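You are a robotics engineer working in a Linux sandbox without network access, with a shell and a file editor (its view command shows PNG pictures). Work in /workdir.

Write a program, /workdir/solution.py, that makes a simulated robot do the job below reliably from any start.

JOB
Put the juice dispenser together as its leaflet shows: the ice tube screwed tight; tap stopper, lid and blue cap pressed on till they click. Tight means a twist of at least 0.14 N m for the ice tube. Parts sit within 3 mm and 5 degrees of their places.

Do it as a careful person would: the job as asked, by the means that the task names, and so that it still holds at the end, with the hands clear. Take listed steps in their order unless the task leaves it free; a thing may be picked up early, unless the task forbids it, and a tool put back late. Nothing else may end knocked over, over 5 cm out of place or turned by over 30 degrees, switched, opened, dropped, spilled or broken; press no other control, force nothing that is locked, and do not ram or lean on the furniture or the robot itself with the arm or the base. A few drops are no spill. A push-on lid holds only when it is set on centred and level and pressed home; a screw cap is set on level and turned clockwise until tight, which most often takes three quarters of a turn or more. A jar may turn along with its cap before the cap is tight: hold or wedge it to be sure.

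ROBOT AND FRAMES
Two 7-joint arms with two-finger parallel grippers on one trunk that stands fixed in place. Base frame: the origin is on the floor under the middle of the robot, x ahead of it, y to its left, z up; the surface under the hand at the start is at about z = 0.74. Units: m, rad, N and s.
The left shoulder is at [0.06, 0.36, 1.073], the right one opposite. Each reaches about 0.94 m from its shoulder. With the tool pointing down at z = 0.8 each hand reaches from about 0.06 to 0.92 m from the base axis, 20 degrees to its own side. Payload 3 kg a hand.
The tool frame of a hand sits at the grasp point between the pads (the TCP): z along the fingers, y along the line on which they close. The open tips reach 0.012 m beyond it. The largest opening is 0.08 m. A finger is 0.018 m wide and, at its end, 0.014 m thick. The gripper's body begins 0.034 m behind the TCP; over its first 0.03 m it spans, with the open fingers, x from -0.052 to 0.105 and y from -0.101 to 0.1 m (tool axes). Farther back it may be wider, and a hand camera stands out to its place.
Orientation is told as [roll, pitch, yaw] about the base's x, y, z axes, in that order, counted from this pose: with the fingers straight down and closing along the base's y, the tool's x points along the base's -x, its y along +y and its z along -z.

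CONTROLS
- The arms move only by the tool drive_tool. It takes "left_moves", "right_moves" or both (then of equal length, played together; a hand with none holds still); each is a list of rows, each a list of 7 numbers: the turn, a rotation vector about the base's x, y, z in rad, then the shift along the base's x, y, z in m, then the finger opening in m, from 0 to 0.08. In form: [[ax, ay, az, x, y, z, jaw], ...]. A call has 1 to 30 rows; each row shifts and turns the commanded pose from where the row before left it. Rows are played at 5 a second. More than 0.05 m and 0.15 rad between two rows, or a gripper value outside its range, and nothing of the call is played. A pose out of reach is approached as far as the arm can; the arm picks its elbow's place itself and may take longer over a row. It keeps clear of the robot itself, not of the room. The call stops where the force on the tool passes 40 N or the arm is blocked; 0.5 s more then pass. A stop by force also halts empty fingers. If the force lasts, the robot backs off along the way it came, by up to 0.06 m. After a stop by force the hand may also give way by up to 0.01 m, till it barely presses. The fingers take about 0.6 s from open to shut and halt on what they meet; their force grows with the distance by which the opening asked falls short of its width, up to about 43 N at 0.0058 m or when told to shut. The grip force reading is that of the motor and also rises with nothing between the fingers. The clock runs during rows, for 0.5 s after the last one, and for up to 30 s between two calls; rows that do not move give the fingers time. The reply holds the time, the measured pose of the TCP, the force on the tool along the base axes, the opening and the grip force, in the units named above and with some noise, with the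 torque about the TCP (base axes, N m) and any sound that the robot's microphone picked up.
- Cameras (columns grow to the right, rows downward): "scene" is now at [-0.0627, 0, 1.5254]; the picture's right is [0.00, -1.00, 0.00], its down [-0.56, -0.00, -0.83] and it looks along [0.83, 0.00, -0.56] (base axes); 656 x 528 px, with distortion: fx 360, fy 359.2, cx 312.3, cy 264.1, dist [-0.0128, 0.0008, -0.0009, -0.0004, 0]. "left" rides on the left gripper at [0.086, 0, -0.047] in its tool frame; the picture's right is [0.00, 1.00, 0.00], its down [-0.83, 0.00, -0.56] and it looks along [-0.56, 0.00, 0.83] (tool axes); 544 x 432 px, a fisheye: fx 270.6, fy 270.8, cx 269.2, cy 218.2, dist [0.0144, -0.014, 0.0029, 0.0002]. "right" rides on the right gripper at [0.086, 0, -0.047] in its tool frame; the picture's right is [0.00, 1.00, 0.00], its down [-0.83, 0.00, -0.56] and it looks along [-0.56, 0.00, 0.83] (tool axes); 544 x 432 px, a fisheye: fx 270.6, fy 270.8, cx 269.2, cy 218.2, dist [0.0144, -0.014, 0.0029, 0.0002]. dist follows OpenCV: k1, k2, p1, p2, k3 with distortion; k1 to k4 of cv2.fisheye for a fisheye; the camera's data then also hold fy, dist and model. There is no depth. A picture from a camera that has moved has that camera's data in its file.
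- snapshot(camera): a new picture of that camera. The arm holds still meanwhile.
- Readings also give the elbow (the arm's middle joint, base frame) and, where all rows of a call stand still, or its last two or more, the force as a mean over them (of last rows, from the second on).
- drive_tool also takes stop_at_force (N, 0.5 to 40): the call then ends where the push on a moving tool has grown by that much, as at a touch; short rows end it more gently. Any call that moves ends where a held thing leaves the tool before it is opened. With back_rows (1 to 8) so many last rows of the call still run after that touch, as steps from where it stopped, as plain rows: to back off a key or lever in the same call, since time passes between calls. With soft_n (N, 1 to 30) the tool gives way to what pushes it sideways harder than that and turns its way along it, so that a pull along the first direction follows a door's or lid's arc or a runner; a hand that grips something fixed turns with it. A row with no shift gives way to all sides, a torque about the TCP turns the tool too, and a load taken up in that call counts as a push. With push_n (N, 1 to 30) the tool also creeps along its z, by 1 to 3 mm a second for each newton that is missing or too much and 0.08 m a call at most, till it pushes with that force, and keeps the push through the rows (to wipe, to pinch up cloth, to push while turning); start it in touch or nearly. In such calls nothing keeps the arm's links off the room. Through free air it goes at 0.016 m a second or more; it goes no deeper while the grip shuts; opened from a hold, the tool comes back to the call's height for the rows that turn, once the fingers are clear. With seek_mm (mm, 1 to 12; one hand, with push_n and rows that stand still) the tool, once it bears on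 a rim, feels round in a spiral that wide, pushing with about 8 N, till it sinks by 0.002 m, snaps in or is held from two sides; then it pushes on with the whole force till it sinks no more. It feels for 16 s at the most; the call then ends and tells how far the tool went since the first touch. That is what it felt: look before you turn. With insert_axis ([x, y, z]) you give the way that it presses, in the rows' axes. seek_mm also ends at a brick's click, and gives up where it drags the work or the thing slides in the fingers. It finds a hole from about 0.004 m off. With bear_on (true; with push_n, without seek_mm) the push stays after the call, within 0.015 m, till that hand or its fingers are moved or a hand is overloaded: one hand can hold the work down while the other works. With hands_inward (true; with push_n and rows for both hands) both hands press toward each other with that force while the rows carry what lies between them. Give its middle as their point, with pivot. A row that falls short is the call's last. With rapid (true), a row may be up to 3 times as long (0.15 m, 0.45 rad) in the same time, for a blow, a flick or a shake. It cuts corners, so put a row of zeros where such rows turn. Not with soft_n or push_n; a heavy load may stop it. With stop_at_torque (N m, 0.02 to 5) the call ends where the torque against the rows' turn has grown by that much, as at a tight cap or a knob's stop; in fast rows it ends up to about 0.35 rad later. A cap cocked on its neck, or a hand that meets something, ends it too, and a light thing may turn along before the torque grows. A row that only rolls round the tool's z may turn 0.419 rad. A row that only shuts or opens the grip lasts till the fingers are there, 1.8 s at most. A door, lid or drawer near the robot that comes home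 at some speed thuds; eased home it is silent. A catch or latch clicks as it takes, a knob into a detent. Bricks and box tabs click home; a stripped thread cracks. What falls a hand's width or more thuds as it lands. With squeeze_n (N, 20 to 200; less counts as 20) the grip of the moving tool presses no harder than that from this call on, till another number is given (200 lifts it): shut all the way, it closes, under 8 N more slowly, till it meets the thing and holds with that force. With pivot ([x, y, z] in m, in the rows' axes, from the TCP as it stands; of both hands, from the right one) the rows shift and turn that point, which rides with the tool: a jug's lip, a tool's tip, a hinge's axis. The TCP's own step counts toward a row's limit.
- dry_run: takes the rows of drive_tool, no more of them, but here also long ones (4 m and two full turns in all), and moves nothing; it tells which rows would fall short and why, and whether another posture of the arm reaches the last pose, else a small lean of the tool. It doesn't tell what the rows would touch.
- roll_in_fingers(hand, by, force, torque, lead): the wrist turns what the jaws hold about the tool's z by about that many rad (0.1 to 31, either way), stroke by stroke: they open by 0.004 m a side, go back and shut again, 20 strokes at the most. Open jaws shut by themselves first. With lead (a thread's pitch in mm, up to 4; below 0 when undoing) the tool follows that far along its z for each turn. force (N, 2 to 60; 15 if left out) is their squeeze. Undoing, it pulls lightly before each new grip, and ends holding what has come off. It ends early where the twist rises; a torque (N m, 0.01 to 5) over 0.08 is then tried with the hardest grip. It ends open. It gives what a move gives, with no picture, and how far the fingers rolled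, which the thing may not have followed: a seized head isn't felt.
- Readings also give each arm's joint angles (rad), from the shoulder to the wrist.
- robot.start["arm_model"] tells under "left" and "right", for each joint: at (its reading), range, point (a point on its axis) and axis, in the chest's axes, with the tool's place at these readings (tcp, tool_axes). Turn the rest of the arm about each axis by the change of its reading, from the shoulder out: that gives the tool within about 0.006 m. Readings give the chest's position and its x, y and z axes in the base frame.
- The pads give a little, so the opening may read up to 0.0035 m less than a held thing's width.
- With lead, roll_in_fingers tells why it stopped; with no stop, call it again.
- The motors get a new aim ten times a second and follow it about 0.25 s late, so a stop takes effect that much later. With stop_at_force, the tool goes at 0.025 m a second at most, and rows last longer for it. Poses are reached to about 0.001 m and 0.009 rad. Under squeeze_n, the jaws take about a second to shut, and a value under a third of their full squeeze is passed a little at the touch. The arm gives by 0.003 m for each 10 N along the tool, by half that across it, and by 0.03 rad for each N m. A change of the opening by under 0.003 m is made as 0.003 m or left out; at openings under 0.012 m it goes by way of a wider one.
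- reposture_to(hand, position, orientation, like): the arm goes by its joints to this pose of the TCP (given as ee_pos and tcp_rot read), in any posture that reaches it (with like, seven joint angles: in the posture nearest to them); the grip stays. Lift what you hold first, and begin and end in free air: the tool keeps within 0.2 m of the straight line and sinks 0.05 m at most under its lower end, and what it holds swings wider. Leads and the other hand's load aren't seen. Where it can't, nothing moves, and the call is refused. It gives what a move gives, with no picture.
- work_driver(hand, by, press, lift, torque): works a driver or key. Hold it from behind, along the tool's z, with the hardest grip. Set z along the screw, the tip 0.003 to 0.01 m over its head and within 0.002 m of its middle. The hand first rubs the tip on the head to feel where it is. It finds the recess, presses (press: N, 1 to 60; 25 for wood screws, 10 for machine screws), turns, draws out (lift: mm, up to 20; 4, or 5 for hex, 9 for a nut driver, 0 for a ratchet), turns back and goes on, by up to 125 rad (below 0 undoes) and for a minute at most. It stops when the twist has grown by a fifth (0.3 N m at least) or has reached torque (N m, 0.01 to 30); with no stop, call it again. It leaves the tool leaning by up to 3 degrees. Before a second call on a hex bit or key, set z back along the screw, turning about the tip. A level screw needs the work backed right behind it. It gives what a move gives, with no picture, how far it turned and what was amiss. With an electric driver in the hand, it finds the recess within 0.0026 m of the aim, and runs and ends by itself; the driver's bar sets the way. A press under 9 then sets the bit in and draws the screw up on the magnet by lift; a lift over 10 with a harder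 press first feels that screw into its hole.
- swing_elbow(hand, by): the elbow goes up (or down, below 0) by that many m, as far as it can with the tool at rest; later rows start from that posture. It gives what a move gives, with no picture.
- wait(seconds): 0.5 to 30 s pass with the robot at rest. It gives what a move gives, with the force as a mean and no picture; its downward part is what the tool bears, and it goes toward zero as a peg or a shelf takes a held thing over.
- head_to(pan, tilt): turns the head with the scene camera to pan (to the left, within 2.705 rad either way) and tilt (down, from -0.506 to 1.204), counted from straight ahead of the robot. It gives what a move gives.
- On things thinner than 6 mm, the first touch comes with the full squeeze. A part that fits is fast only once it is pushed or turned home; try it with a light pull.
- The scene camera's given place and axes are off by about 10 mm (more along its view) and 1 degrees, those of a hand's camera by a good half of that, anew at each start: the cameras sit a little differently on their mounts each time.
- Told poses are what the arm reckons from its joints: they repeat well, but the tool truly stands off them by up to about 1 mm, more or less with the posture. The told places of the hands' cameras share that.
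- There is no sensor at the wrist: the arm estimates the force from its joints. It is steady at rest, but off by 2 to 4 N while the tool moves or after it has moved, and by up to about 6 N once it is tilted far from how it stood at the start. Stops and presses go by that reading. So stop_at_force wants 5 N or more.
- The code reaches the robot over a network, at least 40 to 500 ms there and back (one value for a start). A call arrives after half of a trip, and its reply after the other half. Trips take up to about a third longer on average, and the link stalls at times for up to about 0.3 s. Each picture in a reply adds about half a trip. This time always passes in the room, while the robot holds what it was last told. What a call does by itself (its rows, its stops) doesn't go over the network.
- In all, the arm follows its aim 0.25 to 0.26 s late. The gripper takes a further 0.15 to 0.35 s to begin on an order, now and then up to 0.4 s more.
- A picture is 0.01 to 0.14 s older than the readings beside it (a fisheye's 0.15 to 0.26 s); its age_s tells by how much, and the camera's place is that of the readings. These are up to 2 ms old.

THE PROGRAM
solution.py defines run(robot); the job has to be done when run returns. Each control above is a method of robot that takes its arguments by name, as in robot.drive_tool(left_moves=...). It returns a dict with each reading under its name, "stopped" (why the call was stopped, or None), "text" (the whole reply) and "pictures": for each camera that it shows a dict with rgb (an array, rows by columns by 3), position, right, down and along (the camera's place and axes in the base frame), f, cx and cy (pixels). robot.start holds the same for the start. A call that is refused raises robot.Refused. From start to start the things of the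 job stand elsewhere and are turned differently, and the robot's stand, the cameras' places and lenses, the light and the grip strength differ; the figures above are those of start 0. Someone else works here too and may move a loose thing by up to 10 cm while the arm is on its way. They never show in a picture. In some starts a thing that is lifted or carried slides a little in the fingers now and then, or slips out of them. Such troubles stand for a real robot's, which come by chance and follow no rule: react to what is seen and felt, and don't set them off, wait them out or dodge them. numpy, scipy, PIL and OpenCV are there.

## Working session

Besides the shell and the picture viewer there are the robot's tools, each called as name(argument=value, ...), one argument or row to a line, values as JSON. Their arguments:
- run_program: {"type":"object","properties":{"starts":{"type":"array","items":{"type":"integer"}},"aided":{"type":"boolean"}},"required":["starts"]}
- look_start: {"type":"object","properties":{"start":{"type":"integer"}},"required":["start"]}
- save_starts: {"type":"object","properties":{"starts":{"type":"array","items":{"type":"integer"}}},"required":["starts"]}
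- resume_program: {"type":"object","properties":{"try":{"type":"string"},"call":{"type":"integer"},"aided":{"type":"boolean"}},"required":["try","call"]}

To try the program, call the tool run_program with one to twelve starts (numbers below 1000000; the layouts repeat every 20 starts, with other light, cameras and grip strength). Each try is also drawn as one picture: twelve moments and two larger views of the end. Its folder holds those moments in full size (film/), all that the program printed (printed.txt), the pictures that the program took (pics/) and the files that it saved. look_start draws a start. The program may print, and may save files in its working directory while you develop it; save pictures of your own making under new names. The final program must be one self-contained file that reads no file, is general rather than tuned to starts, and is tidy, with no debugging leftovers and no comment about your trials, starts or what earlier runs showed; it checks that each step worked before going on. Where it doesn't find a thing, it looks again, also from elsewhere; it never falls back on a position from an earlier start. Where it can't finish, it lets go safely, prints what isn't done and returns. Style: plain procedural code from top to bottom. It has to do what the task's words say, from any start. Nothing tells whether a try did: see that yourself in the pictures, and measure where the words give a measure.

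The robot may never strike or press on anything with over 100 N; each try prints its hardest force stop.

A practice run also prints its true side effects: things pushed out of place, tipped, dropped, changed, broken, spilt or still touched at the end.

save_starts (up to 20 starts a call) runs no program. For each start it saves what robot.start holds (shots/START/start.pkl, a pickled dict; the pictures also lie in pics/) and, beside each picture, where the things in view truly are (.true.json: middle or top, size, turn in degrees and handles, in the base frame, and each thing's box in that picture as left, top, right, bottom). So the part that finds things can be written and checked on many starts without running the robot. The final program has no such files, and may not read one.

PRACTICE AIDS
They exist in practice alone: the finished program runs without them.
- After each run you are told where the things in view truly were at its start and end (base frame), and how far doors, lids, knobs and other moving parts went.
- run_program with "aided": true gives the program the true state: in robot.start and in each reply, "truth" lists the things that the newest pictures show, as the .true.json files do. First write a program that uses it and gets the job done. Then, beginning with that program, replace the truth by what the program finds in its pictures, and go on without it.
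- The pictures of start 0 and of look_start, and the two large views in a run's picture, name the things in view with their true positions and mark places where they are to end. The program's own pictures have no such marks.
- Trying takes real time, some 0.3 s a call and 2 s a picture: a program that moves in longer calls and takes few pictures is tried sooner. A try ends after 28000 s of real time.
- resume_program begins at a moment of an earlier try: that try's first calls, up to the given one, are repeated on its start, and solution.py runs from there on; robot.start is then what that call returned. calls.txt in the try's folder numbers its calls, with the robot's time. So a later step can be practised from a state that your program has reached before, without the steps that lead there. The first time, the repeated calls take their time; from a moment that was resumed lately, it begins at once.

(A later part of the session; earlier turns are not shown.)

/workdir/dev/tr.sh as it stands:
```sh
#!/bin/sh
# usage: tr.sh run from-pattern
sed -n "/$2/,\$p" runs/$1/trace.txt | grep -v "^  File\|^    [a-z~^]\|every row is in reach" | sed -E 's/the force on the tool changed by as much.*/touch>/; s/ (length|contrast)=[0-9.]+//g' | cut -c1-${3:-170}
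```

run_program(
  starts=[24,36],
  aided=true,
)

```text
start 24: the program ran to its end; ended at 1446 s after 493 calls; force stops 0; side effects: none; picture: runs/029_start24/film.png
truly, at the start (base frame, m): dispenser stand middle [0.445, 0.05, 0.808], turned 64.0 degrees; drip cup middle [0.403, -0.154, 0.754], turned -92.0 degrees; drip grid middle [0.403, -0.249, 0.773], turned -92.0 degrees; dispenser tank middle [0.522, 0.366, 0.811], turned -92.0 degrees; tap stopper middle [0.472, -0.216, 0.759], turned -92.0 degrees; ice tube middle [0.581, 0.244, 0.828], turned -92.0 degrees; dispenser lid middle [0.561, -0.176, 0.759], turned -92.0 degrees; ice tube cap middle [0.519, -0.298, 0.753], turned -92.0 degrees; dispenser parts tray middle [0.492, -0.222, 0.754], turned -92.0 degrees; dispenser leaflet middle [0.771, 0.14, 0.873], turned -92.0 degrees; ripe mango bottle middle [0.585, -0.61, 0.814], turned -40.0 degrees
truly, at the end (base frame, m): dispenser stand middle [0.438, 0.053, 0.808], turned -59.0 degrees; drip cup middle [0.387, 0.022, 0.762], turned -5.0 degrees; drip grid middle [0.386, 0.022, 0.771], turned 20.0 degrees; dispenser tank middle [0.448, 0.06, 0.912], turned -59.0 degrees; tap stopper middle [0.384, 0.022, 0.882], turned -68.0 degrees; ice tube middle [0.578, 0.244, 0.828], turned 28.0 degrees; dispenser lid middle [0.561, -0.176, 0.759], turned -92.0 degrees; ice tube cap middle [0.519, -0.298, 0.753], turned -92.0 degrees; dispenser tank tray middle [0.499, 0.327, 0.747], turned -92.0 degrees; dispenser parts tray middle [0.492, -0.222, 0.754], turned -92.0 degrees; ripe mango bottle middle [0.585, -0.61, 0.814], turned -40.0 degrees
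ube lies where no hand can take it
Trouble: the tube lies where no hand can take it
Trouble: the tube lies where no hand can take it
Trouble: the tube lies where no hand can take it
Trouble: the tube lies where no hand can take it
Trouble: the tube lies where no hand can take it
Trouble: the tube lies where no hand can take it
Trouble: the tube lies where no hand can take it
Trouble: the tube lies where no hand can take it
Trouble: the tube lies where no hand can take it
Trouble: the tube lies where no hand can take it
Trouble: the tube lies where no hand can take it
Not done: tube, lid, cap.

start 36: the program ran to its end; ended at 2129 s after 608 calls; force stops 0; side effects: none; picture: runs/029_start36/film.png
truly, at the start (base frame, m): dispenser stand middle [0.498, 0.131, 0.808], turned 65.0 degrees; drip cup middle [0.407, -0.089, 0.754], turned -90.0 degrees; drip grid middle [0.409, -0.184, 0.773], turned -90.0 degrees; dispenser tank middle [0.497, 0.436, 0.811], turned -90.0 degrees; tap stopper middle [0.477, -0.149, 0.759], turned -90.0 degrees; ice tube middle [0.56, 0.316, 0.828], turned -90.0 degrees; dispenser lid middle [0.565, -0.106, 0.759], turned -90.0 degrees; ice tube cap middle [0.527, -0.229, 0.753], turned -90.0 degrees; dispenser parts tray middle [0.497, -0.154, 0.754], turned -90.0 degrees; dispenser leaflet middle [0.801, 0.078, 0.873], turned -95.0 degrees; dispenser tank tray middle [0.475, 0.397, 0.747], turned -90.0 degrees; ripe mango bottle middle [0.585, -0.56, 0.814], turned -40.0 degrees
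truly, at the end (base frame, m): dispenser stand middle [0.492, 0.122, 0.808], turned -67.0 degrees; drip cup middle [0.436, 0.099, 0.762], turned -35.0 degrees; drip grid middle [0.436, 0.099, 0.771], turned -10.0 degrees; dispenser tank middle [0.502, 0.128, 0.912], turned -67.0 degrees; tap stopper middle [0.527, -0.193, 0.758], turned 121.0 degrees; ice tube middle [0.56, 0.316, 0.828], turned -90.0 degrees; dispenser lid middle [0.565, -0.106, 0.759], turned -90.0 degrees; ice tube cap middle [0.527, -0.229, 0.753], turned -90.0 degrees; dispenser tank tray middle [0.475, 0.397, 0.747], turned -90.0 degrees; ripe mango bottle middle [0.585, -0.56, 0.814], turned -40.0 degrees; dispenser parts tray middle [0.497, -0.154, 0.754], turned -90.0 degrees; green mango bottle middle [0.585, -0.645, 0.814], turned -15.0 degrees
: the stopper lies where no hand can take it
Trouble: the stopper lies where no hand can take it
Trouble: the stopper lies where no hand can take it
Trouble: the stopper lies where no hand can take it
Trouble: the stopper lies where no hand can take it
Trouble: the stopper lies where no hand can take it
Trouble: the stopper lies where no hand can take it
Trouble: the stopper lies where no hand can take it
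Trouble: the stopper lies where no hand can take it
Trouble: the stopper lies where no hand can take it
Trouble: the stopper lies where no hand can take it
Not done: stopper, tube, lid, cap.
```

```bash
cd /workdir; sh dev/tr.sh 029_start24 "= stopper" 190 | grep -v "is_there\|^\[view" | head -48; echo; sh dev/tr.sh 029_start36 "= stopper" 190 | grep -v "is_there\|^\[view" | head -16
```

```text
  ===== stopper 
  grasp  how=(-10.8 25.0 15.0) room=10.22 reach=-402.97
  shut  opening=26.60
  LAB stopper side
Trouble: LAB dropped the stopper
  resting stopper ERR(-1.2 0.3 0.3) tilt 64.8/62 share=0.82 lean=64.84
  grasp  how=(-26.6 50.0 15.0) room=10.20 reach=-354.85
  shut  opening=26.60
  grip stopper ERR(0.9 0.6 0.4) tilt 1.8/3 share=0.78 shift=(-1.4 -0.3 1.2) turn=(-0.1 -1.7 -0.1)
    <call 185 drive_tool t=403.6: stopped in row 16 (left hand): touch>
  grip stopper ERR(1.8 0.6 0.3) tilt 0.2/1 share=0.84 shift=(-0.6 0.0 0.4) turn=(0.1 0.1 0.2)
    <call 191 drive_tool t=411.9: stopped in row 11 (right hand): touch>
  lowered  touched=True proud=(-0.0 -0.3 1.9) heard=[]
    <call 193 drive_tool t=419.2: heard: snap>
  pressed  proud=(0.1 0.1 0.5) force=(2.5 -0.1 27.0) heard=['heard: snap']
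  ===== tube 
  grasp  how=(-2.7 0.0 144.0) room=43.05 reach=-253.49
  shut  opening=40.00
  LAB tube side
Trouble: LAB dropped the tube
  resting tube ERR(-1.6 -0.1 -0.3) tilt 88.9/90 share=0.81 lean=88.94
  spare left cost=7.48 at=(417.4 290.2 764.8) z=(6.8 1.2 -7.2) floor=6.42 room=10.81
  shut  opening=40.00
  grip tube ERR(0.3 0.9 -0.7) tilt 0.3/179 share=0.81 shift=(-0.7 -0.2 1.0) turn=(0.3 -0.2 -0.0)
    <call 247 drive_tool t=543.1: stopped in row 12 (left hand): touch>
  set down tube ERR(-0.4 0.7 -50.1) tilt 0.3/179 proud=(0.4 -0.0 1.4)
  grasp  how=(-2.7 0.0 144.0) room=43.05 reach=-253.49
  found tube ERR(76.5 13.1 -0.3) tilt 0.0/180 score=0.55 share=0.44
  resting tube ERR(-0.2 0.4 -2.0) tilt 179.7/180 share=0.67 lean=179.72
Trouble: the tube lies where no hand can take it
  resting tube ERR(-0.3 0.5 -1.8) tilt 180.0/180 share=0.65 lean=180.00
Trouble: the tube lies where no hand can take it
  resting tube ERR(0.2 0.4 -1.8) tilt 179.9/180 share=0.66 lean=179.91
Trouble: the tube lies where no hand can take it
  resting tube ERR(-0.5 0.3 -1.6) tilt 179.7/180 share=0.64 lean=179.69
Trouble: the tube lies where no hand can take it
  resting tube ERR(0.0 0.4 -1.8) tilt 179.9/180 share=0.67 lean=179.87
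Trouble: the tube lies where no hand can take it
  resting tube ERR(-0.3 0.3 -1.7) tilt 179.9/180 share=0.65 lean=179.86
Trouble: the tube lies where no hand can take it
  resting tube ERR(-0.2 0.2 -1.6) tilt 179.8/180 share=0.65 lean=179.79
Trouble: the tube lies where no hand can take it
  resting tube ERR(0.1 0.3 -1.8) tilt 179.9/180 share=0.65 lean=179.90
Trouble: the tube lies where no hand can take it
  resting tube ERR(-0.0 0.2 -1.6) tilt 179.8/180 share=0.66 lean=179.81
Trouble: the tube lies where no hand can take it
  resting tube ERR(-0.2 0.2 -1.6) tilt 179.9/180 share=0.65 lean=179.86
Trouble: the tube lies where no hand can take it

  ===== stopper 
  grasp  how=(-13.2 25.0 15.0) room=8.39 reach=-364.02
  found stopper ERR(-118.5 12.8 -0.7) tilt 0.0/90 score=0.66 share=0.56
  resting stopper ERR(11.7 7.4 0.6) tilt 94.1/90 share=0.63 lean=94.12
Trouble: the stopper lies where no hand can take it
  resting stopper ERR(-0.5 -0.1 -0.1) tilt 90.9/90 share=0.81 lean=90.90
Trouble: the stopper lies where no hand can take it
  resting stopper ERR(-1.0 -0.2 1.2) tilt 90.1/90 share=0.79 lean=90.14
Trouble: the stopper lies where no hand can take it
  resting stopper ERR(-0.1 0.5 1.1) tilt 91.0/90 share=0.78 lean=90.95
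Trouble: the stopper lies where no hand can take it
  resting stopper ERR(-0.9 -0.2 0.8) tilt 90.2/90 share=0.81 lean=90.22
Trouble: the stopper lies where no hand can take it
  resting stopper ERR(-0.7 -0.1 -0.2) tilt 91.1/90 share=0.80 lean=91.12
Trouble: the stopper lies where no hand can take it
  resting stopper ERR(-0.3 0.0 0.4) tilt 90.6/90 share=0.80 lean=90.56
```

```bash
cd /workdir && ls && ls src dev && wc -l src/*.py && cat src/10_head.py
```

```text
__pycache__
dev
moves.txt
pics
runs
shots
solution.py
src
src_v1
src_v2
start0
trace.txt
dev:
a.png
aided.py
b.png
ba.py
base.py
c.png
cal.pkl
cams.py
d.png
ev.py
ev2.py
fk.py
geo.py
ik.py
lab1.py
lab2.py
lab3.py
log.py
mk.sh
mk3.sh
mv.sh
o1.txt
o2.txt
off.py
ortho.py
ov.py
shapes.py
sheet.py
sheet0.png
sheet1.png
sheet2.png
sheet3.png
shp.py
side.py
st.py
sub.py
t1.py
t10.py
t11.py
t12.py
t2.py
t3.py
t4.py
t5.py
t6.py
t7.py
t8.py
t9.py
t_survey.py
tab.py
tr.sh
view.py
vis.py

src:
10_head.py
20_vision.py
30_motion.py
40_find.py
50_job.py
  164 src/10_head.py
  316 src/20_vision.py
  271 src/30_motion.py
  255 src/40_find.py
  459 src/50_job.py
 1465 total
"""Puts the juice dispenser together in the leaflet's order, guided by the hand cameras."""
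import cv2
import numpy as np
from scipy.ndimage import grey_dilation, maximum_filter
from scipy.optimize import least_squares
from scipy.spatial.transform import Rotation

MM = 0.001
DEG = np.pi / 180
UP = np.array([0.0, 0.0, 1.0])
PIXEL = 1 / 270  # angle of one pixel of a hand camera
FINGERS_DOWN = np.diag([-1.0, 1.0, -1.0])
CAMERA_AT = np.array([0.086, 0.0, -0.047])
CAMERA_ALONG = np.array([-0.562, 0.0, 0.827])
SIDE = {"left": 1, "right": -1}
OTHER = {"left": "right", "right": "left"}
OWN_TRAY = {"left": "tank tray", "right": "parts tray"}

# Shapes in mm, from the lowest point of a thing's axis, with x toward the tap.
#   bodies: solids of revolution, as x of the axis: (z, radius) from the bottom up
#   rims:   further circles (x, z, radius)
#   rods:   edges and thin cylinders (start, end, start radius, end radius)
#   plate:  (bottom z, top z, corners of one half of a flat base)
#   bulk:   further room that it takes (x, top z, radius)
#   mark:   (z, radius, colour) of the circle by which it is recognised
#   rest:   height over the table at which it is laid out
TRAY = dict(plate=(0, 14, [(-145, 0), (-145, 110), (-130, 125), (130, 125), (145, 110), (145, 0)]), rest=0)
COLUMN = dict(bodies={0: [(12.5, 60.5), (55, 57), (100, 62), (115, 62)]}, rims=[(0, 115, 58.3)],
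              mark=(115, 62, "orange"), rest=0)
SHAPES = {
    "tank tray": TRAY,
    "parts tray": TRAY,
    "grid's peg": dict(bodies={0: [(-24, 13), (0, 13)]}),
    "stopper's peg": dict(bodies={0: [(0, 11), (10, 11)]}),
    "column": COLUMN,
    "stand": dict(COLUMN, bodies={**COLUMN["bodies"], 97: [(12.5, 33), (17.5, 33)]},
                  rims=COLUMN["rims"] + [(97, 17.5, 30.6)],
                  rods=[(start, (69, y, 137), 0, 0) for y in (-14.3, 14.3) for start in ((69, y, 92), (61, y, 137))],
                  plate=(4.5, 10.2, [(-66, 0), (-66, 38), (-57.3, 57.8), (-38, 66), (50.7, 66), (119, 45.3),
                                     (130.3, 37), (136, 24), (136, 0)]),
                  bulk=[(56, 137, 17), (90, 12, 50)]),
    "cup": dict(bodies={0: [(0, 27.2), (2.5, 28.5), (20, 28.9)]}, rims=[(0, 20, 25.8)], mark=(20, 29, "black"), rest=4),
    "grid": dict(bodies={0: [(0.3, 21.5), (3.7, 25.3), (6.5, 25.3), (6.5, 29), (11, 29)]},
                 mark=(11, 29, "dotted"), rest=28),
    "tank": dict(bodies={0: [(4, 5), (16.6, 5)], 97: [(13.5, 11.7), (37.8, 11.7)]},
                 rims=[(0, 135, 62), (0, 134.8, 59), (0, 3.8, 55.4), (97, 37.8, 8.6)],
                 rods=[((0, 0, 10), (0, 0, 130), 55.4, 61.7), ((58, 0, 20.7), (85, 0, 20.7), 6.2, 6.2)],
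                 bulk=[(0, 135, 62)], mark=(135, 60.5, None), rest=4),
    "stopper": dict(bodies={0: [(0, 4.5), (1.5, 5.8), (4, 6.8), (16.4, 6.8), (16.4, 13.5), (28.5, 13.7), (30.2, 10.3),
                                (30.8, 7)]}, mark=(28, 14, "red"), rest=4),
    "tube": dict(bodies={0: [(0, 20.2), (168, 19.8)]}, rims=[(0, 168, 17.1)], mark=(168, 17, "black"), rest=4),
    "lid": dict(bodies={0: [(0.5, 56.5), (9, 58), (9, 65), (13.8, 65.2), (18, 28), (30, 28)]},
                rims=[(0, 30, 21.3), (0, 0.5, 51.4)], mark=(13.5, 65, "orange"), rest=4),
    "cap": dict(bodies={0: [(0.5, 24.5), (16.2, 24.7), (17.5, 22.5), (18.2, 19.5)]}, rims=[(0, 0.5, 20.6)],
                mark=(15, 25, "blue"), rest=4),
}
FACING = ("stand", "tank", "tank tray", "parts tray")  # things that are not round
# Weights of log red, green and blue that make a colour stand out, and the sum from which on it counts as that colour.
COLOURS = {"orange": ((2, 0, -2), -2), "red": ((2, -2, 0), 0.9), "blue": ((0, -2, 2), 0.1),
           "black": ((-0.5, -0.5, -0.5), -9)}

# The parts in the leaflet's order, in mm and degrees.
#   width, opening: of the grip; tips, tilts: height of the fingertips on the part and their lean, the best first
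#   if_fallen: further leans, for a part that lies on its side
#   on, seat: the thing that takes the part, and (x, z) of its place there
#   lead_in: from how far over its place the part can touch; play: how far over it the part rests before it is home
#   peek: from where (back, sideways, up) the hand sees both the part and its place
PARTS = {
    "cup": dict(hand="right", width=57, opening=72, squeeze=20, tips=[9, 12], tilts=[33],
                on="stand", seat=(97, 12), lead_in=6, play=0, peek=(55, 0, 65)),
    "grid": dict(hand="right", width=57, opening=72, squeeze=20, tips=[3.5], tilts=[33],
                 on="stand", seat=(97, 26), lead_in=7, play=2, peek=(55, 0, 65)),
    "tank": dict(hand="left", width=3.5, opening=32, squeeze=200, tips=[110], tilts=[0],
                 on="stand", seat=(0, 105), lead_in=32, play=0, peek=(0, 60, 70)),
    "stopper": dict(hand="right", width=27, opening=46, squeeze=200, tips=[15], tilts=[25], if_fallen=[50, 62, 75],
                    on="tank", seat=(97, 22), lead_in=16, play=1.5, peek=(35, 0, 40)),
    "tube": dict(hand="left", width=39.5, opening=62, squeeze=200, tips=[144], tilts=[0],
                 on="tank", seat=(0, 5), lead_in=12, play=4, peek=(0, 0, 150)),
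    "lid": dict(hand="right", width=55, opening=72, squeeze=200, tips=[19.5], tilts=[0, 10, 20, 27, 32],
                on="tank", seat=(0, 126), lead_in=47, play=1.5, peek=(0, 125, 70)),
    "cap": dict(hand="right", width=49, opening=64, squeeze=200, tips=[4, 11], tilts=[0, 10, 20, 27, 32],
                if_fallen=[38], on="lid", seat=(0, 36), lead_in=11, play=1.5, peek=(0, 60, 40)),
}
# How the left hand takes a part that has fallen over: (radius, height, width, least lean, most lean), with the lean
# of the fingers counted from the part's axis, so that 180 is from its underside.
SPARE_GRIPS = {"cup": (0, 10, 57, 155, 180), "grid": (0, 9, 57, 155, 180), "tank": (59.7, 122, 3.5, 0, 50),
               "stopper": (0, 3, 12.6, 155, 180), "tube": (0, 144, 39.5, 0, 90), "lid": (54.5, 4, 5.7, 160, 180),
               "cap": (0, 9, 49, 155, 180)}
# The left tool's place and orientation as it passes a part to the right one, and postures with the elbows kept in.
OFFER_AT, OFFER_TURN = [0.52, 0.0, 1.18], [-90 * DEG, -45 * DEG, 0.0]
PASSING = {"left": [0.33, -0.07, 0.04, 2.27, 1.8, 1.27, -1.45], "right": [0.28, -0.35, 0.0, 2.4, 1.55, 0.9, 0.3]}
TALL = ("tank", "tube")
PRESSED = ("stopper", "lid", "cap")
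TO_WALL = 0.28  # from the middle of the tank's tray
TIGHT = 0.35  # N m asked of the wrist, well over the 0.14 that the ice tube needs

readings = {}    # the newest readings of the robot
jaw = {}         # hand: the opening last asked for
parked = set()   # the hands that are out of the way
mount = {}       # camera: how it sits off its told place (shift and turn in its own axes)
table = {}       # camera: the table's height as that camera measures it
known = {}       # thing: its pose (position, axes) as last seen
home = {}        # part: its pose on its tray
held = {}        # hand: its part's name, pose in the tool's frame and width, and the tries left with this grip
placed = []      # the parts that are in their places
heard = []       # the sounds of the present step


# ---------------------------------------------------------------- geometry

def turned(rotation_vector):
    return Rotation.from_rotvec(rotation_vector).as_matrix()


def turn_between(axes, goal):
    return Rotation.from_matrix(goal @ axes.T).as_rotvec()


def toward(angle):
    return np.stack([np.cos(angle), np.sin(angle), 0 * np.asarray(angle, float)], -1)


def wrapped(angle, middle=0.0):
    return (angle - middle + np.pi) % (2 * np.pi) - np.pi + middle


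def unit(vectors):
    return vectors / (np.linalg.norm(vectors, axis=-1, keepdims=True) + 1e-12)


def bearing(vector):
    return np.arctan2(vector[1], vector[0])


def combined(frame, pose):
    return frame[0] + frame[1] @ pose[0], Rotation.from_matrix(frame[1] @ pose[1]).as_matrix()


def relative(frame, pose):
    return (pose[0] - frame[0]) @ frame[1], frame[1].T @ pose[1]


def inverse(pose):
    return -pose[0] @ pose[1], pose[1].T


def lean_of(pose):
    return np.arccos(np.clip(pose[1][2, 2], -1, 1))


def nudged(pose, step, frame):
    """The pose after a step (shift and turn) that is given in a frame."""
    return combined(frame, combined((step[:3], turned(step[3:])), relative(frame, pose)))


def pointing(heading, tilt=0.0):
    """Tool axes with the camera looking toward heading and the fingers leaning that way by tilt."""
    return turned(heading * UP) @ turned([0, -tilt, 0]) @ FINGERS_DOWN


def tool(hand):
    axes = Rotation.from_euler("xyz", readings[hand + "_tcp_rot"]).as_matrix() @ FINGERS_DOWN
    return np.array(readings[hand + "_ee_pos"], float), axes
```

```bash
cd /workdir && cat src/20_vision.py
```

```text
# ---------------------------------------------------------------- pictures

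def look(robot, camera):
    """Takes a picture at rest and returns it with all that is needed to measure in it."""
    noted(robot.wait(seconds=0.5))
    picture = robot.snapshot(camera=camera)["pictures"][camera]
    axes = np.column_stack([picture["right"], picture["down"], picture["along"]])
    view = dict(picture, camera=camera, axes=Rotation.from_matrix(axes).as_matrix())
    if camera in SIDE:
        position, axes = tool(camera)
        view.update(position=position + axes @ CAMERA_AT, tool=(position, axes),
                    opening=readings[camera + "_opening"])
    return developed(view)


def developed(view):
    """Adds a smoothed picture with lifted shadows, and the slope that its grain alone causes."""
    image = cv2.GaussianBlur(16 * np.sqrt(np.float32(view["rgb"]) + 4), (0, 0), 0.7)
    slope = np.linalg.norm(np.diff(image[100:-100, 100:-100], axis=1), axis=-1)
    return dict(view, image=image, grain=max(np.percentile(slope, 35), 0.5))


def eye_of(view):
    offset = mount[view["camera"]]
    return view["position"] + view["axes"] @ offset[:3], view["axes"] @ turned(offset[3:])


def pixels(view, points):
    eye, axes = eye_of(view)
    x, y, z = np.moveaxis((points - eye) @ axes, -1, 0)
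    off_axis, k = np.hypot(x, y) + 1e-9, view["dist"]
    if view["model"] == "fisheye":
        angle = np.arctan2(off_axis, z)
        bent = angle * np.polyval([k[3], k[2], k[1], k[0], 1], np.minimum(angle, 1.3) ** 2)
    else:
        slope = off_axis / np.maximum(z, 1e-3)
        bent = slope * np.polyval([k[4], k[1], k[0], 1], np.minimum(slope, 1.5) ** 2)
    return np.stack([view["f"] * x * bent / off_axis + view["cx"],
                     view["fy"] * y * bent / off_axis + view["cy"]], -1)


def colours_at(view, points):
    return cv2.remap(view["image"], np.float32(pixels(view, points)), None, cv2.INTER_LINEAR,
                     borderMode=cv2.BORDER_REPLICATE)


def in_sight(view, points):
    """Which points lie in the picture and not behind the camera's own gripper."""
    height, width = view["rgb"].shape[:2]
    u, v = np.moveaxis(pixels(view, points), -1, 0)
    inside = (u > 3) & (u < width - 4) & (v > 3) & (v < height - 4)
    if "tool" not in view:
        return inside
    position, axes = view["tool"]
    eye = (eye_of(view)[0] - position) @ axes
    ray = (points - position) @ axes - eye
    share = (eye[0] - 9 * MM) / np.maximum(-ray[..., 0], 1e-6)
    _, y, z = np.moveaxis(eye + share[..., None] * ray, -1, 0)
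    fingers = (z < 14 * MM) & (abs(y) > view["opening"] / 2 - MM) | (z < -28 * MM)
    return inside & (np.hypot(u - view["cx"], v - view["cy"]) < 262) & ~(fingers & (share < 1.1))


def cones_of(name):
    """The slices of a thing's solid bodies, as (x, bottom z, bottom radius, top z, top radius)."""
    return [(x, *low, *high) for x, profile in SHAPES[name].get("bodies", {}).items()
            for low, high in zip(profile, profile[1:]) if high[0] > low[0]]


def hidden_by(name, pose, points, eye):
    """Which points are covered by the solid bodies of a thing."""
    start = (points - pose[0]) @ pose[1] / MM
    ray = (eye - points) @ pose[1] / MM
    rise = np.where(abs(ray[:, 2]) < 1e-6, 1e-6, ray[:, 2])
    covered = np.zeros(len(points), bool)
    for x, low, low_radius, high, high_radius in cones_of(name):
        across = start[:, :2] - (x, 0)
        ends = np.sort([(low + 0.2 - start[:, 2]) / rise, (high - 0.2 - start[:, 2]) / rise], axis=0).clip(0, 1)
        nearest = -(across * ray[:, :2]).sum(1) / ((ray[:, :2] ** 2).sum(1) + 1e-9)
        for share in (nearest.clip(*ends), *ends):
            radius = np.interp(start[:, 2] + share * rise, (low, high), (low_radius, high_radius))
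            distance = np.linalg.norm(across + share[:, None] * ray[:, :2], axis=1)
            covered |= (ends[1] > ends[0]) & (distance < radius - 0.4)
    return covered


def circle(x, z, radius):
    return (x, 0, z) + radius * toward(np.linspace(0, 2 * np.pi, 40 + int(radius)))


def curves_of(name, eye):
    """The sharp edges and the contours of a thing as chains of points, for an eye in its own frame (mm)."""
    shape = SHAPES[name]
    curves = [circle(*rim) for rim in shape.get("rims", [])]
    for x, profile in shape.get("bodies", {}).items():
        slopes = unit(np.diff([(profile[0][0], 0), *profile, (profile[-1][0], 0)], axis=0))
        for (z, radius), below, above in zip(profile, slopes, slopes[1:]):
            ring = circle(x, z, radius)
            outward = ((eye - ring) * (ring - (x, 0, z))).sum(1) / radius
            faces = [rise * outward > widening * (eye[2] - z) for rise, widening in (below, above)]
            shows = (faces[0] != faces[1]) | faces[0] & (below @ above < 0.4)
            curves.append(np.where(shows[:, None], ring, np.nan))
    rods = shape.get("rods", []) + [((x, 0, low), (x, 0, high), low_radius, high_radius)
                                    for x, low, low_radius, high, high_radius in cones_of(name)]
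    for start, end, start_radius, end_radius in rods:
        along = np.subtract(end, start)
        level = (eye - start) @ along / (along @ along)
        out = eye - start - level * along
        cosine = (start_radius + level * (end_radius - start_radius)) / (np.linalg.norm(out) + 1e-9)
        for side in (1, -1)[:2 if start_radius else 1] if abs(cosine) < 1 else ():
            normal = cosine * unit(out) + side * np.sqrt(1 - cosine ** 2) * unit(np.cross(along, out))
            curves.append(np.linspace(start + start_radius * normal, end + end_radius * normal,
                                      5 + int(np.linalg.norm(along) / 6)))
    bottom, top, corners = shape.get("plate", (0, 0, []))
    for side in (1, -1):
        for (x0, y0), (x1, y1) in zip(corners, corners[1:]):
            faces_eye = (y0 - y1) * (eye[0] - x0) + (x1 - x0) * (side * eye[1] - y0) > 0
            z = bottom if faces_eye else top
            curves.append(np.linspace((x0, side * y0, z), (x1, side * y1, z), 3 + int(np.hypot(x1 - x0, y1 - y0) / 8)))
    return curves


def outline(view, name, pose):
    """Points and steps along those edges of a thing that the picture should show."""
    eye = eye_of(view)[0]
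    curves = curves_of(name, (eye - pose[0]) @ pose[1] / MM)
    points = np.vstack([(curve[1:] + curve[:-1]) / 2 for curve in curves]) * MM @ pose[1].T + pose[0]
    steps = np.vstack([np.diff(curve, axis=0) for curve in curves]) * MM @ pose[1].T
    seen = in_sight(view, points) & ~np.isnan(points[:, 0])
    for other, other_pose in {**known, name: pose}.items():
        seen[seen] = ~hidden_by(other, other_pose, points[seen], eye)
    return points[seen], steps[seen]


def edges_near(view, name, pose, span):
    """Scans across a thing's outline, span pixels to each side in half pixels, for edges in the picture.

    Gives the points, their worth (length in pixels), how their place in the picture (pixels)
    follows a shift of the point, and the strength and exact place of the edges on each scan.
    """
    points, steps = outline(view, name, pose)
    if len(points) < 8:
        return None
    rays = points - eye_of(view)[0]
    pixel = np.linalg.norm(rays, axis=1, keepdims=True) * PIXEL
    across = np.cross(steps, unit(rays))
    worth = np.linalg.norm(across / pixel, axis=1).clip(0, 8)
    across = unit(across)
    along = np.cross(unit(rays), across)
    places = np.arange(-2 * span - 2, 2 * span + 3) / 2
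    scans = points[:, None] + places[:, None] * (across * pixel)[:, None]
    colour = sum(colours_at(view, scans + shift * (along * pixel)[:, None]) for shift in (-1.3, 0, 1.3)) / 3
    slope = np.linalg.norm(colour[:, 2:] - colour[:, :-2], axis=-1)
    before, middle, after = slope[:, :-2], slope[:, 1:-1], slope[:, 2:]
    peak = (middle > before) & (middle >= after)
    strength = peak * middle ** 2 / (middle ** 2 + (2.5 * view["grain"]) ** 2)
    place = places[2:-2] + peak * 0.25 * (after - before) / np.maximum(2 * middle - before - after, 1e-6)
    return points, worth, across / pixel, strength, place


def leverage(points, follow, frame):
    """How the points move in the picture when their thing shifts and turns in a frame."""
    return np.hstack([follow @ frame[1], np.cross(points - frame[0], follow) @ frame[1]])


def support(views, name, pose, tolerance=1.0):
    """The share of a thing's outline that has an edge in the pictures, and that outline's length."""
    found = length = 0.0
    for view in views:
        edges = edges_near(view, name, pose, int(2 * tolerance) + 1)
        if edges:
            _, worth, _, strength, place = edges
            found += worth @ (strength * np.exp(-0.5 * (place / tolerance) ** 2)).max(1)
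            length += worth.sum()
    return found / (length + 20), length


def roughly_fitted(views, name, pose, slack, frame):
    """Tries many poses within slack (shifts and turns), in ever closer rounds, and keeps the best."""
    trials = np.random.default_rng(0).uniform(-1, 1, (3000, 6))
    for narrowing in (1, 0.4, 0.15):
        steps, score = trials * slack * narrowing, np.zeros(len(trials))
        for view in views:
            distance = np.linalg.norm(frame[0] - eye_of(view)[0])
            span = int(np.clip(narrowing * (1.5 * slack[:3].max() / distance + 0.6 * slack[3:].max()) / PIXEL, 4, 50))
            edges = edges_near(view, name, pose, span)
            if edges:
                points, worth, follow, strength, _ = edges
                width = int(3 + span / 3)
                near = grey_dilation(strength, structure=-np.linspace(-1, 1, 2 * width + 1)[None] ** 2).clip(0)
                column = np.rint(2 * leverage(points, follow, frame) @ steps.T).astype(int) + 2 * span
                score += worth @ np.take_along_axis(near, column.clip(0, 4 * span), 1)
        pose = nudged(pose, steps[score.argmax()] * score.any(), frame)
    return pose


def refined(views, poses, slacks, frames, camera_slack=np.zeros(6)):
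    """Draws the outlines of things onto the nearest edges; with camera_slack the mount is fitted too."""
    names, camera = list(poses), views[0]["camera"]
    slack = np.concatenate([slacks[name] for name in names] + [camera_slack])
    moved = np.zeros(len(slack))
    for tolerance in (2.0, 1.4, 1.0, 0.7, 0.7):
        normal, pull = np.eye(len(slack)), -moved
        for view in views:
            for index, name in enumerate(names):
                edges = edges_near(view, name, poses[name], 4)
                if not edges:
                    continue
                points, worth, follow, strength, place = edges
                weights = strength / (1 + (place / tolerance) ** 2) ** 2
                best = np.arange(len(points)), weights.argmax(1)
                rows = np.zeros((len(points), len(slack)))
                rows[:, 6 * index:6 * index + 6] = leverage(points, follow, frames[name])
                rows[:, -6:] = -leverage(points, follow, eye_of(view))
                weighted = (rows * slack).T * weights[best] * worth / 4
                normal, pull = normal + weighted @ (rows * slack), pull + weighted @ place[best]
        step = np.linalg.solve(normal, pull)
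        moved += step
        steps = (step * slack).reshape(-1, 6)
        poses = {name: nudged(poses[name], steps[index], frames[name]) for index, name in enumerate(names)}
        mount[camera] = mount[camera] + steps[-1]
    return poses


def fitted(views, name, pose, slack, frame=None):
    """The pose that fits the pictures best within slack (mm and degrees, in frame or the thing's own)."""
    slack, frame = np.array(slack, float) * np.repeat([MM, DEG], 3), frame or pose
    pose = roughly_fitted(views, name, pose, slack, frame)
    return refined(views, {name: pose}, {name: slack / 2}, {name: frame})[name]


def plan_view(view, centre, half, step):
    """The picture redrawn on the level plane through centre, the plane's points, and which are seen."""
    ticks = np.arange(-half, half + step / 2, step)
    points = centre + np.stack(np.meshgrid(ticks, ticks, [0.0], indexing="ij"), -1)[:, :, 0]
    return colours_at(view, points), points, in_sight(view, points)


def likeness(view, name, position, half):
    """Maps, around position, how much the picture looks like the thing's marking circle in shape and colour."""
    height, radius, colour = SHAPES[name]["mark"]
    margin = int(radius) + 12
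    image, points, seen = plan_view(view, position + height * MM * UP, (half + margin) * MM, MM)
    x, y = np.mgrid[-margin:margin + 1, -margin:margin + 1]
    distance, angle = np.hypot(x, y), np.arctan2(y, x)
    ring = np.exp(-0.5 * ((distance - radius) / 1.2) ** 2)
    ring /= ring.sum()
    along_x, along_y = np.gradient(image, axis=(0, 1))
    energy = (along_x ** 2 + along_y ** 2).sum(-1)
    weight = seen / (energy + view["grain"] ** 2)
    roundness = (cv2.filter2D((along_x ** 2 - along_y ** 2).sum(-1) * weight, -1, ring * np.cos(2 * angle))
                 + cv2.filter2D(2 * (along_x * along_y).sum(-1) * weight, -1, ring * np.sin(2 * angle)))
    contrast = np.zeros_like(roundness)
    if colour:
        tone = 2 * np.log(image)
        if colour == "dotted":
            cue = 9 * np.float64(cv2.morphologyEx(tone.mean(-1), cv2.MORPH_BLACKHAT, np.ones((7, 7))).clip(0, 0.7))
        else:
            cue = np.maximum(tone @ COLOURS[colour][0], COLOURS[colour][1])
        inner, outer = (cv2.filter2D(cue * seen, -1, zone / zone.sum())
                        / (cv2.filter2D(1.0 * seen, -1, zone / zone.sum()) + 1e-3)
                        for zone in (distance < 0.65 * radius, abs(distance - radius - 7) < 4.5))
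        contrast = (inner - outer).clip(-1, 1) * (cv2.filter2D(1.0 * seen, -1, ring) > 0.3)
    cut = slice(margin, -margin)
    return roundness[cut, cut], contrast[cut, cut], points[cut, cut] - height * MM * UP


def candidates(views, name, position, half, count):
    """The likeliest places of an upright thing at position's height, as (score, place), the best first."""
    score = 0
    for view in views:
        roundness, contrast, places = likeness(view, name, position, half)
        score = score + cv2.GaussianBlur(maximum_filter(roundness, 3) + 0.5 * contrast, (0, 0), 0.8)
    peaks = np.argwhere(score == maximum_filter(score, 15))
    peaks = sorted(map(tuple, peaks), key=lambda peak: -score[peak])[:count]
    return [(score[peak] / len(views), places[peak]) for peak in peaks]


def lying_tubes(views, centre, half):
    """The tube's likeliest poses on its side: where a strip of its size is greyer than what lies around it."""
    plans = [plan_view(view, centre, half, 3 * MM) for view in views]
    grey = sum(np.where(seen, -np.ptp(np.log(image), axis=-1), -0.3).clip(-0.3) for image, _, seen in plans)
    x, y = np.mgrid[-105:106:3, -105:106:3]
    results = []
    for angle in np.arange(0, 360, 5) * DEG:
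        along, across = abs(x * np.cos(angle) + y * np.sin(angle)), abs(y * np.cos(angle) - x * np.sin(angle))
        strip, around = (along < 84) & (across < 16), (along < 100) & (across < 36) & ((along > 88) | (across > 24))
        score = cv2.filter2D(grey, -1, strip / strip.sum() - around / around.sum())
        middle = plans[0][1].reshape(-1, 3)[score.argmax()]
        results.append((score.max(), (middle - 84 * MM * toward(angle), turned(angle * UP) @ turned([0, np.pi / 2, 0]))))
    return [pose for _, pose in sorted(results, key=lambda result: -result[0])[:8]]


def best_facing(views, name, position):
    poses = [(position, turned(angle * UP)) for angle in np.arange(0, 360, 4) * DEG]
    return max(poses, key=lambda pose: support(views, name, pose, 2.5)[0])


def find_trays(view):
    """The poses of the teal trays in a picture, from left to right."""
    step = 3 * MM
    centre = np.array([0.6, 0.1, table[view["camera"]] + 10 * MM])
    image, points, seen = plan_view(view, centre, 0.7, step)
    red, green, blue = np.moveaxis(2 * np.log(image), -1, 0)
    teal = seen & (green - red > 0.2) & (blue - red > 0.12) & (blue - green < 0.3)
    teal = cv2.morphologyEx(np.uint8(teal), cv2.MORPH_OPEN, np.ones((3, 3)))
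    teal = cv2.morphologyEx(teal, cv2.MORPH_CLOSE, np.ones((9, 9)))
    trays = []
    for contour in cv2.findContours(teal, cv2.RETR_EXTERNAL, cv2.CHAIN_APPROX_SIMPLE)[0]:
        corners = cv2.boxPoints(cv2.minAreaRect(contour))[:, ::-1] * step
        short, long = sorted(np.diff(corners[:3], axis=0), key=np.linalg.norm)
        if abs(np.linalg.norm(short) - 0.25) < 0.04 and abs(np.linalg.norm(long) - 0.29) < 0.05:
            position = points[0, 0] + [*corners.mean(0), -10 * MM]
            trays.append((position, turned(bearing(long * np.sign(long[0])) * UP)))
    return sorted(trays, key=lambda pose: -pose[0][1])
```

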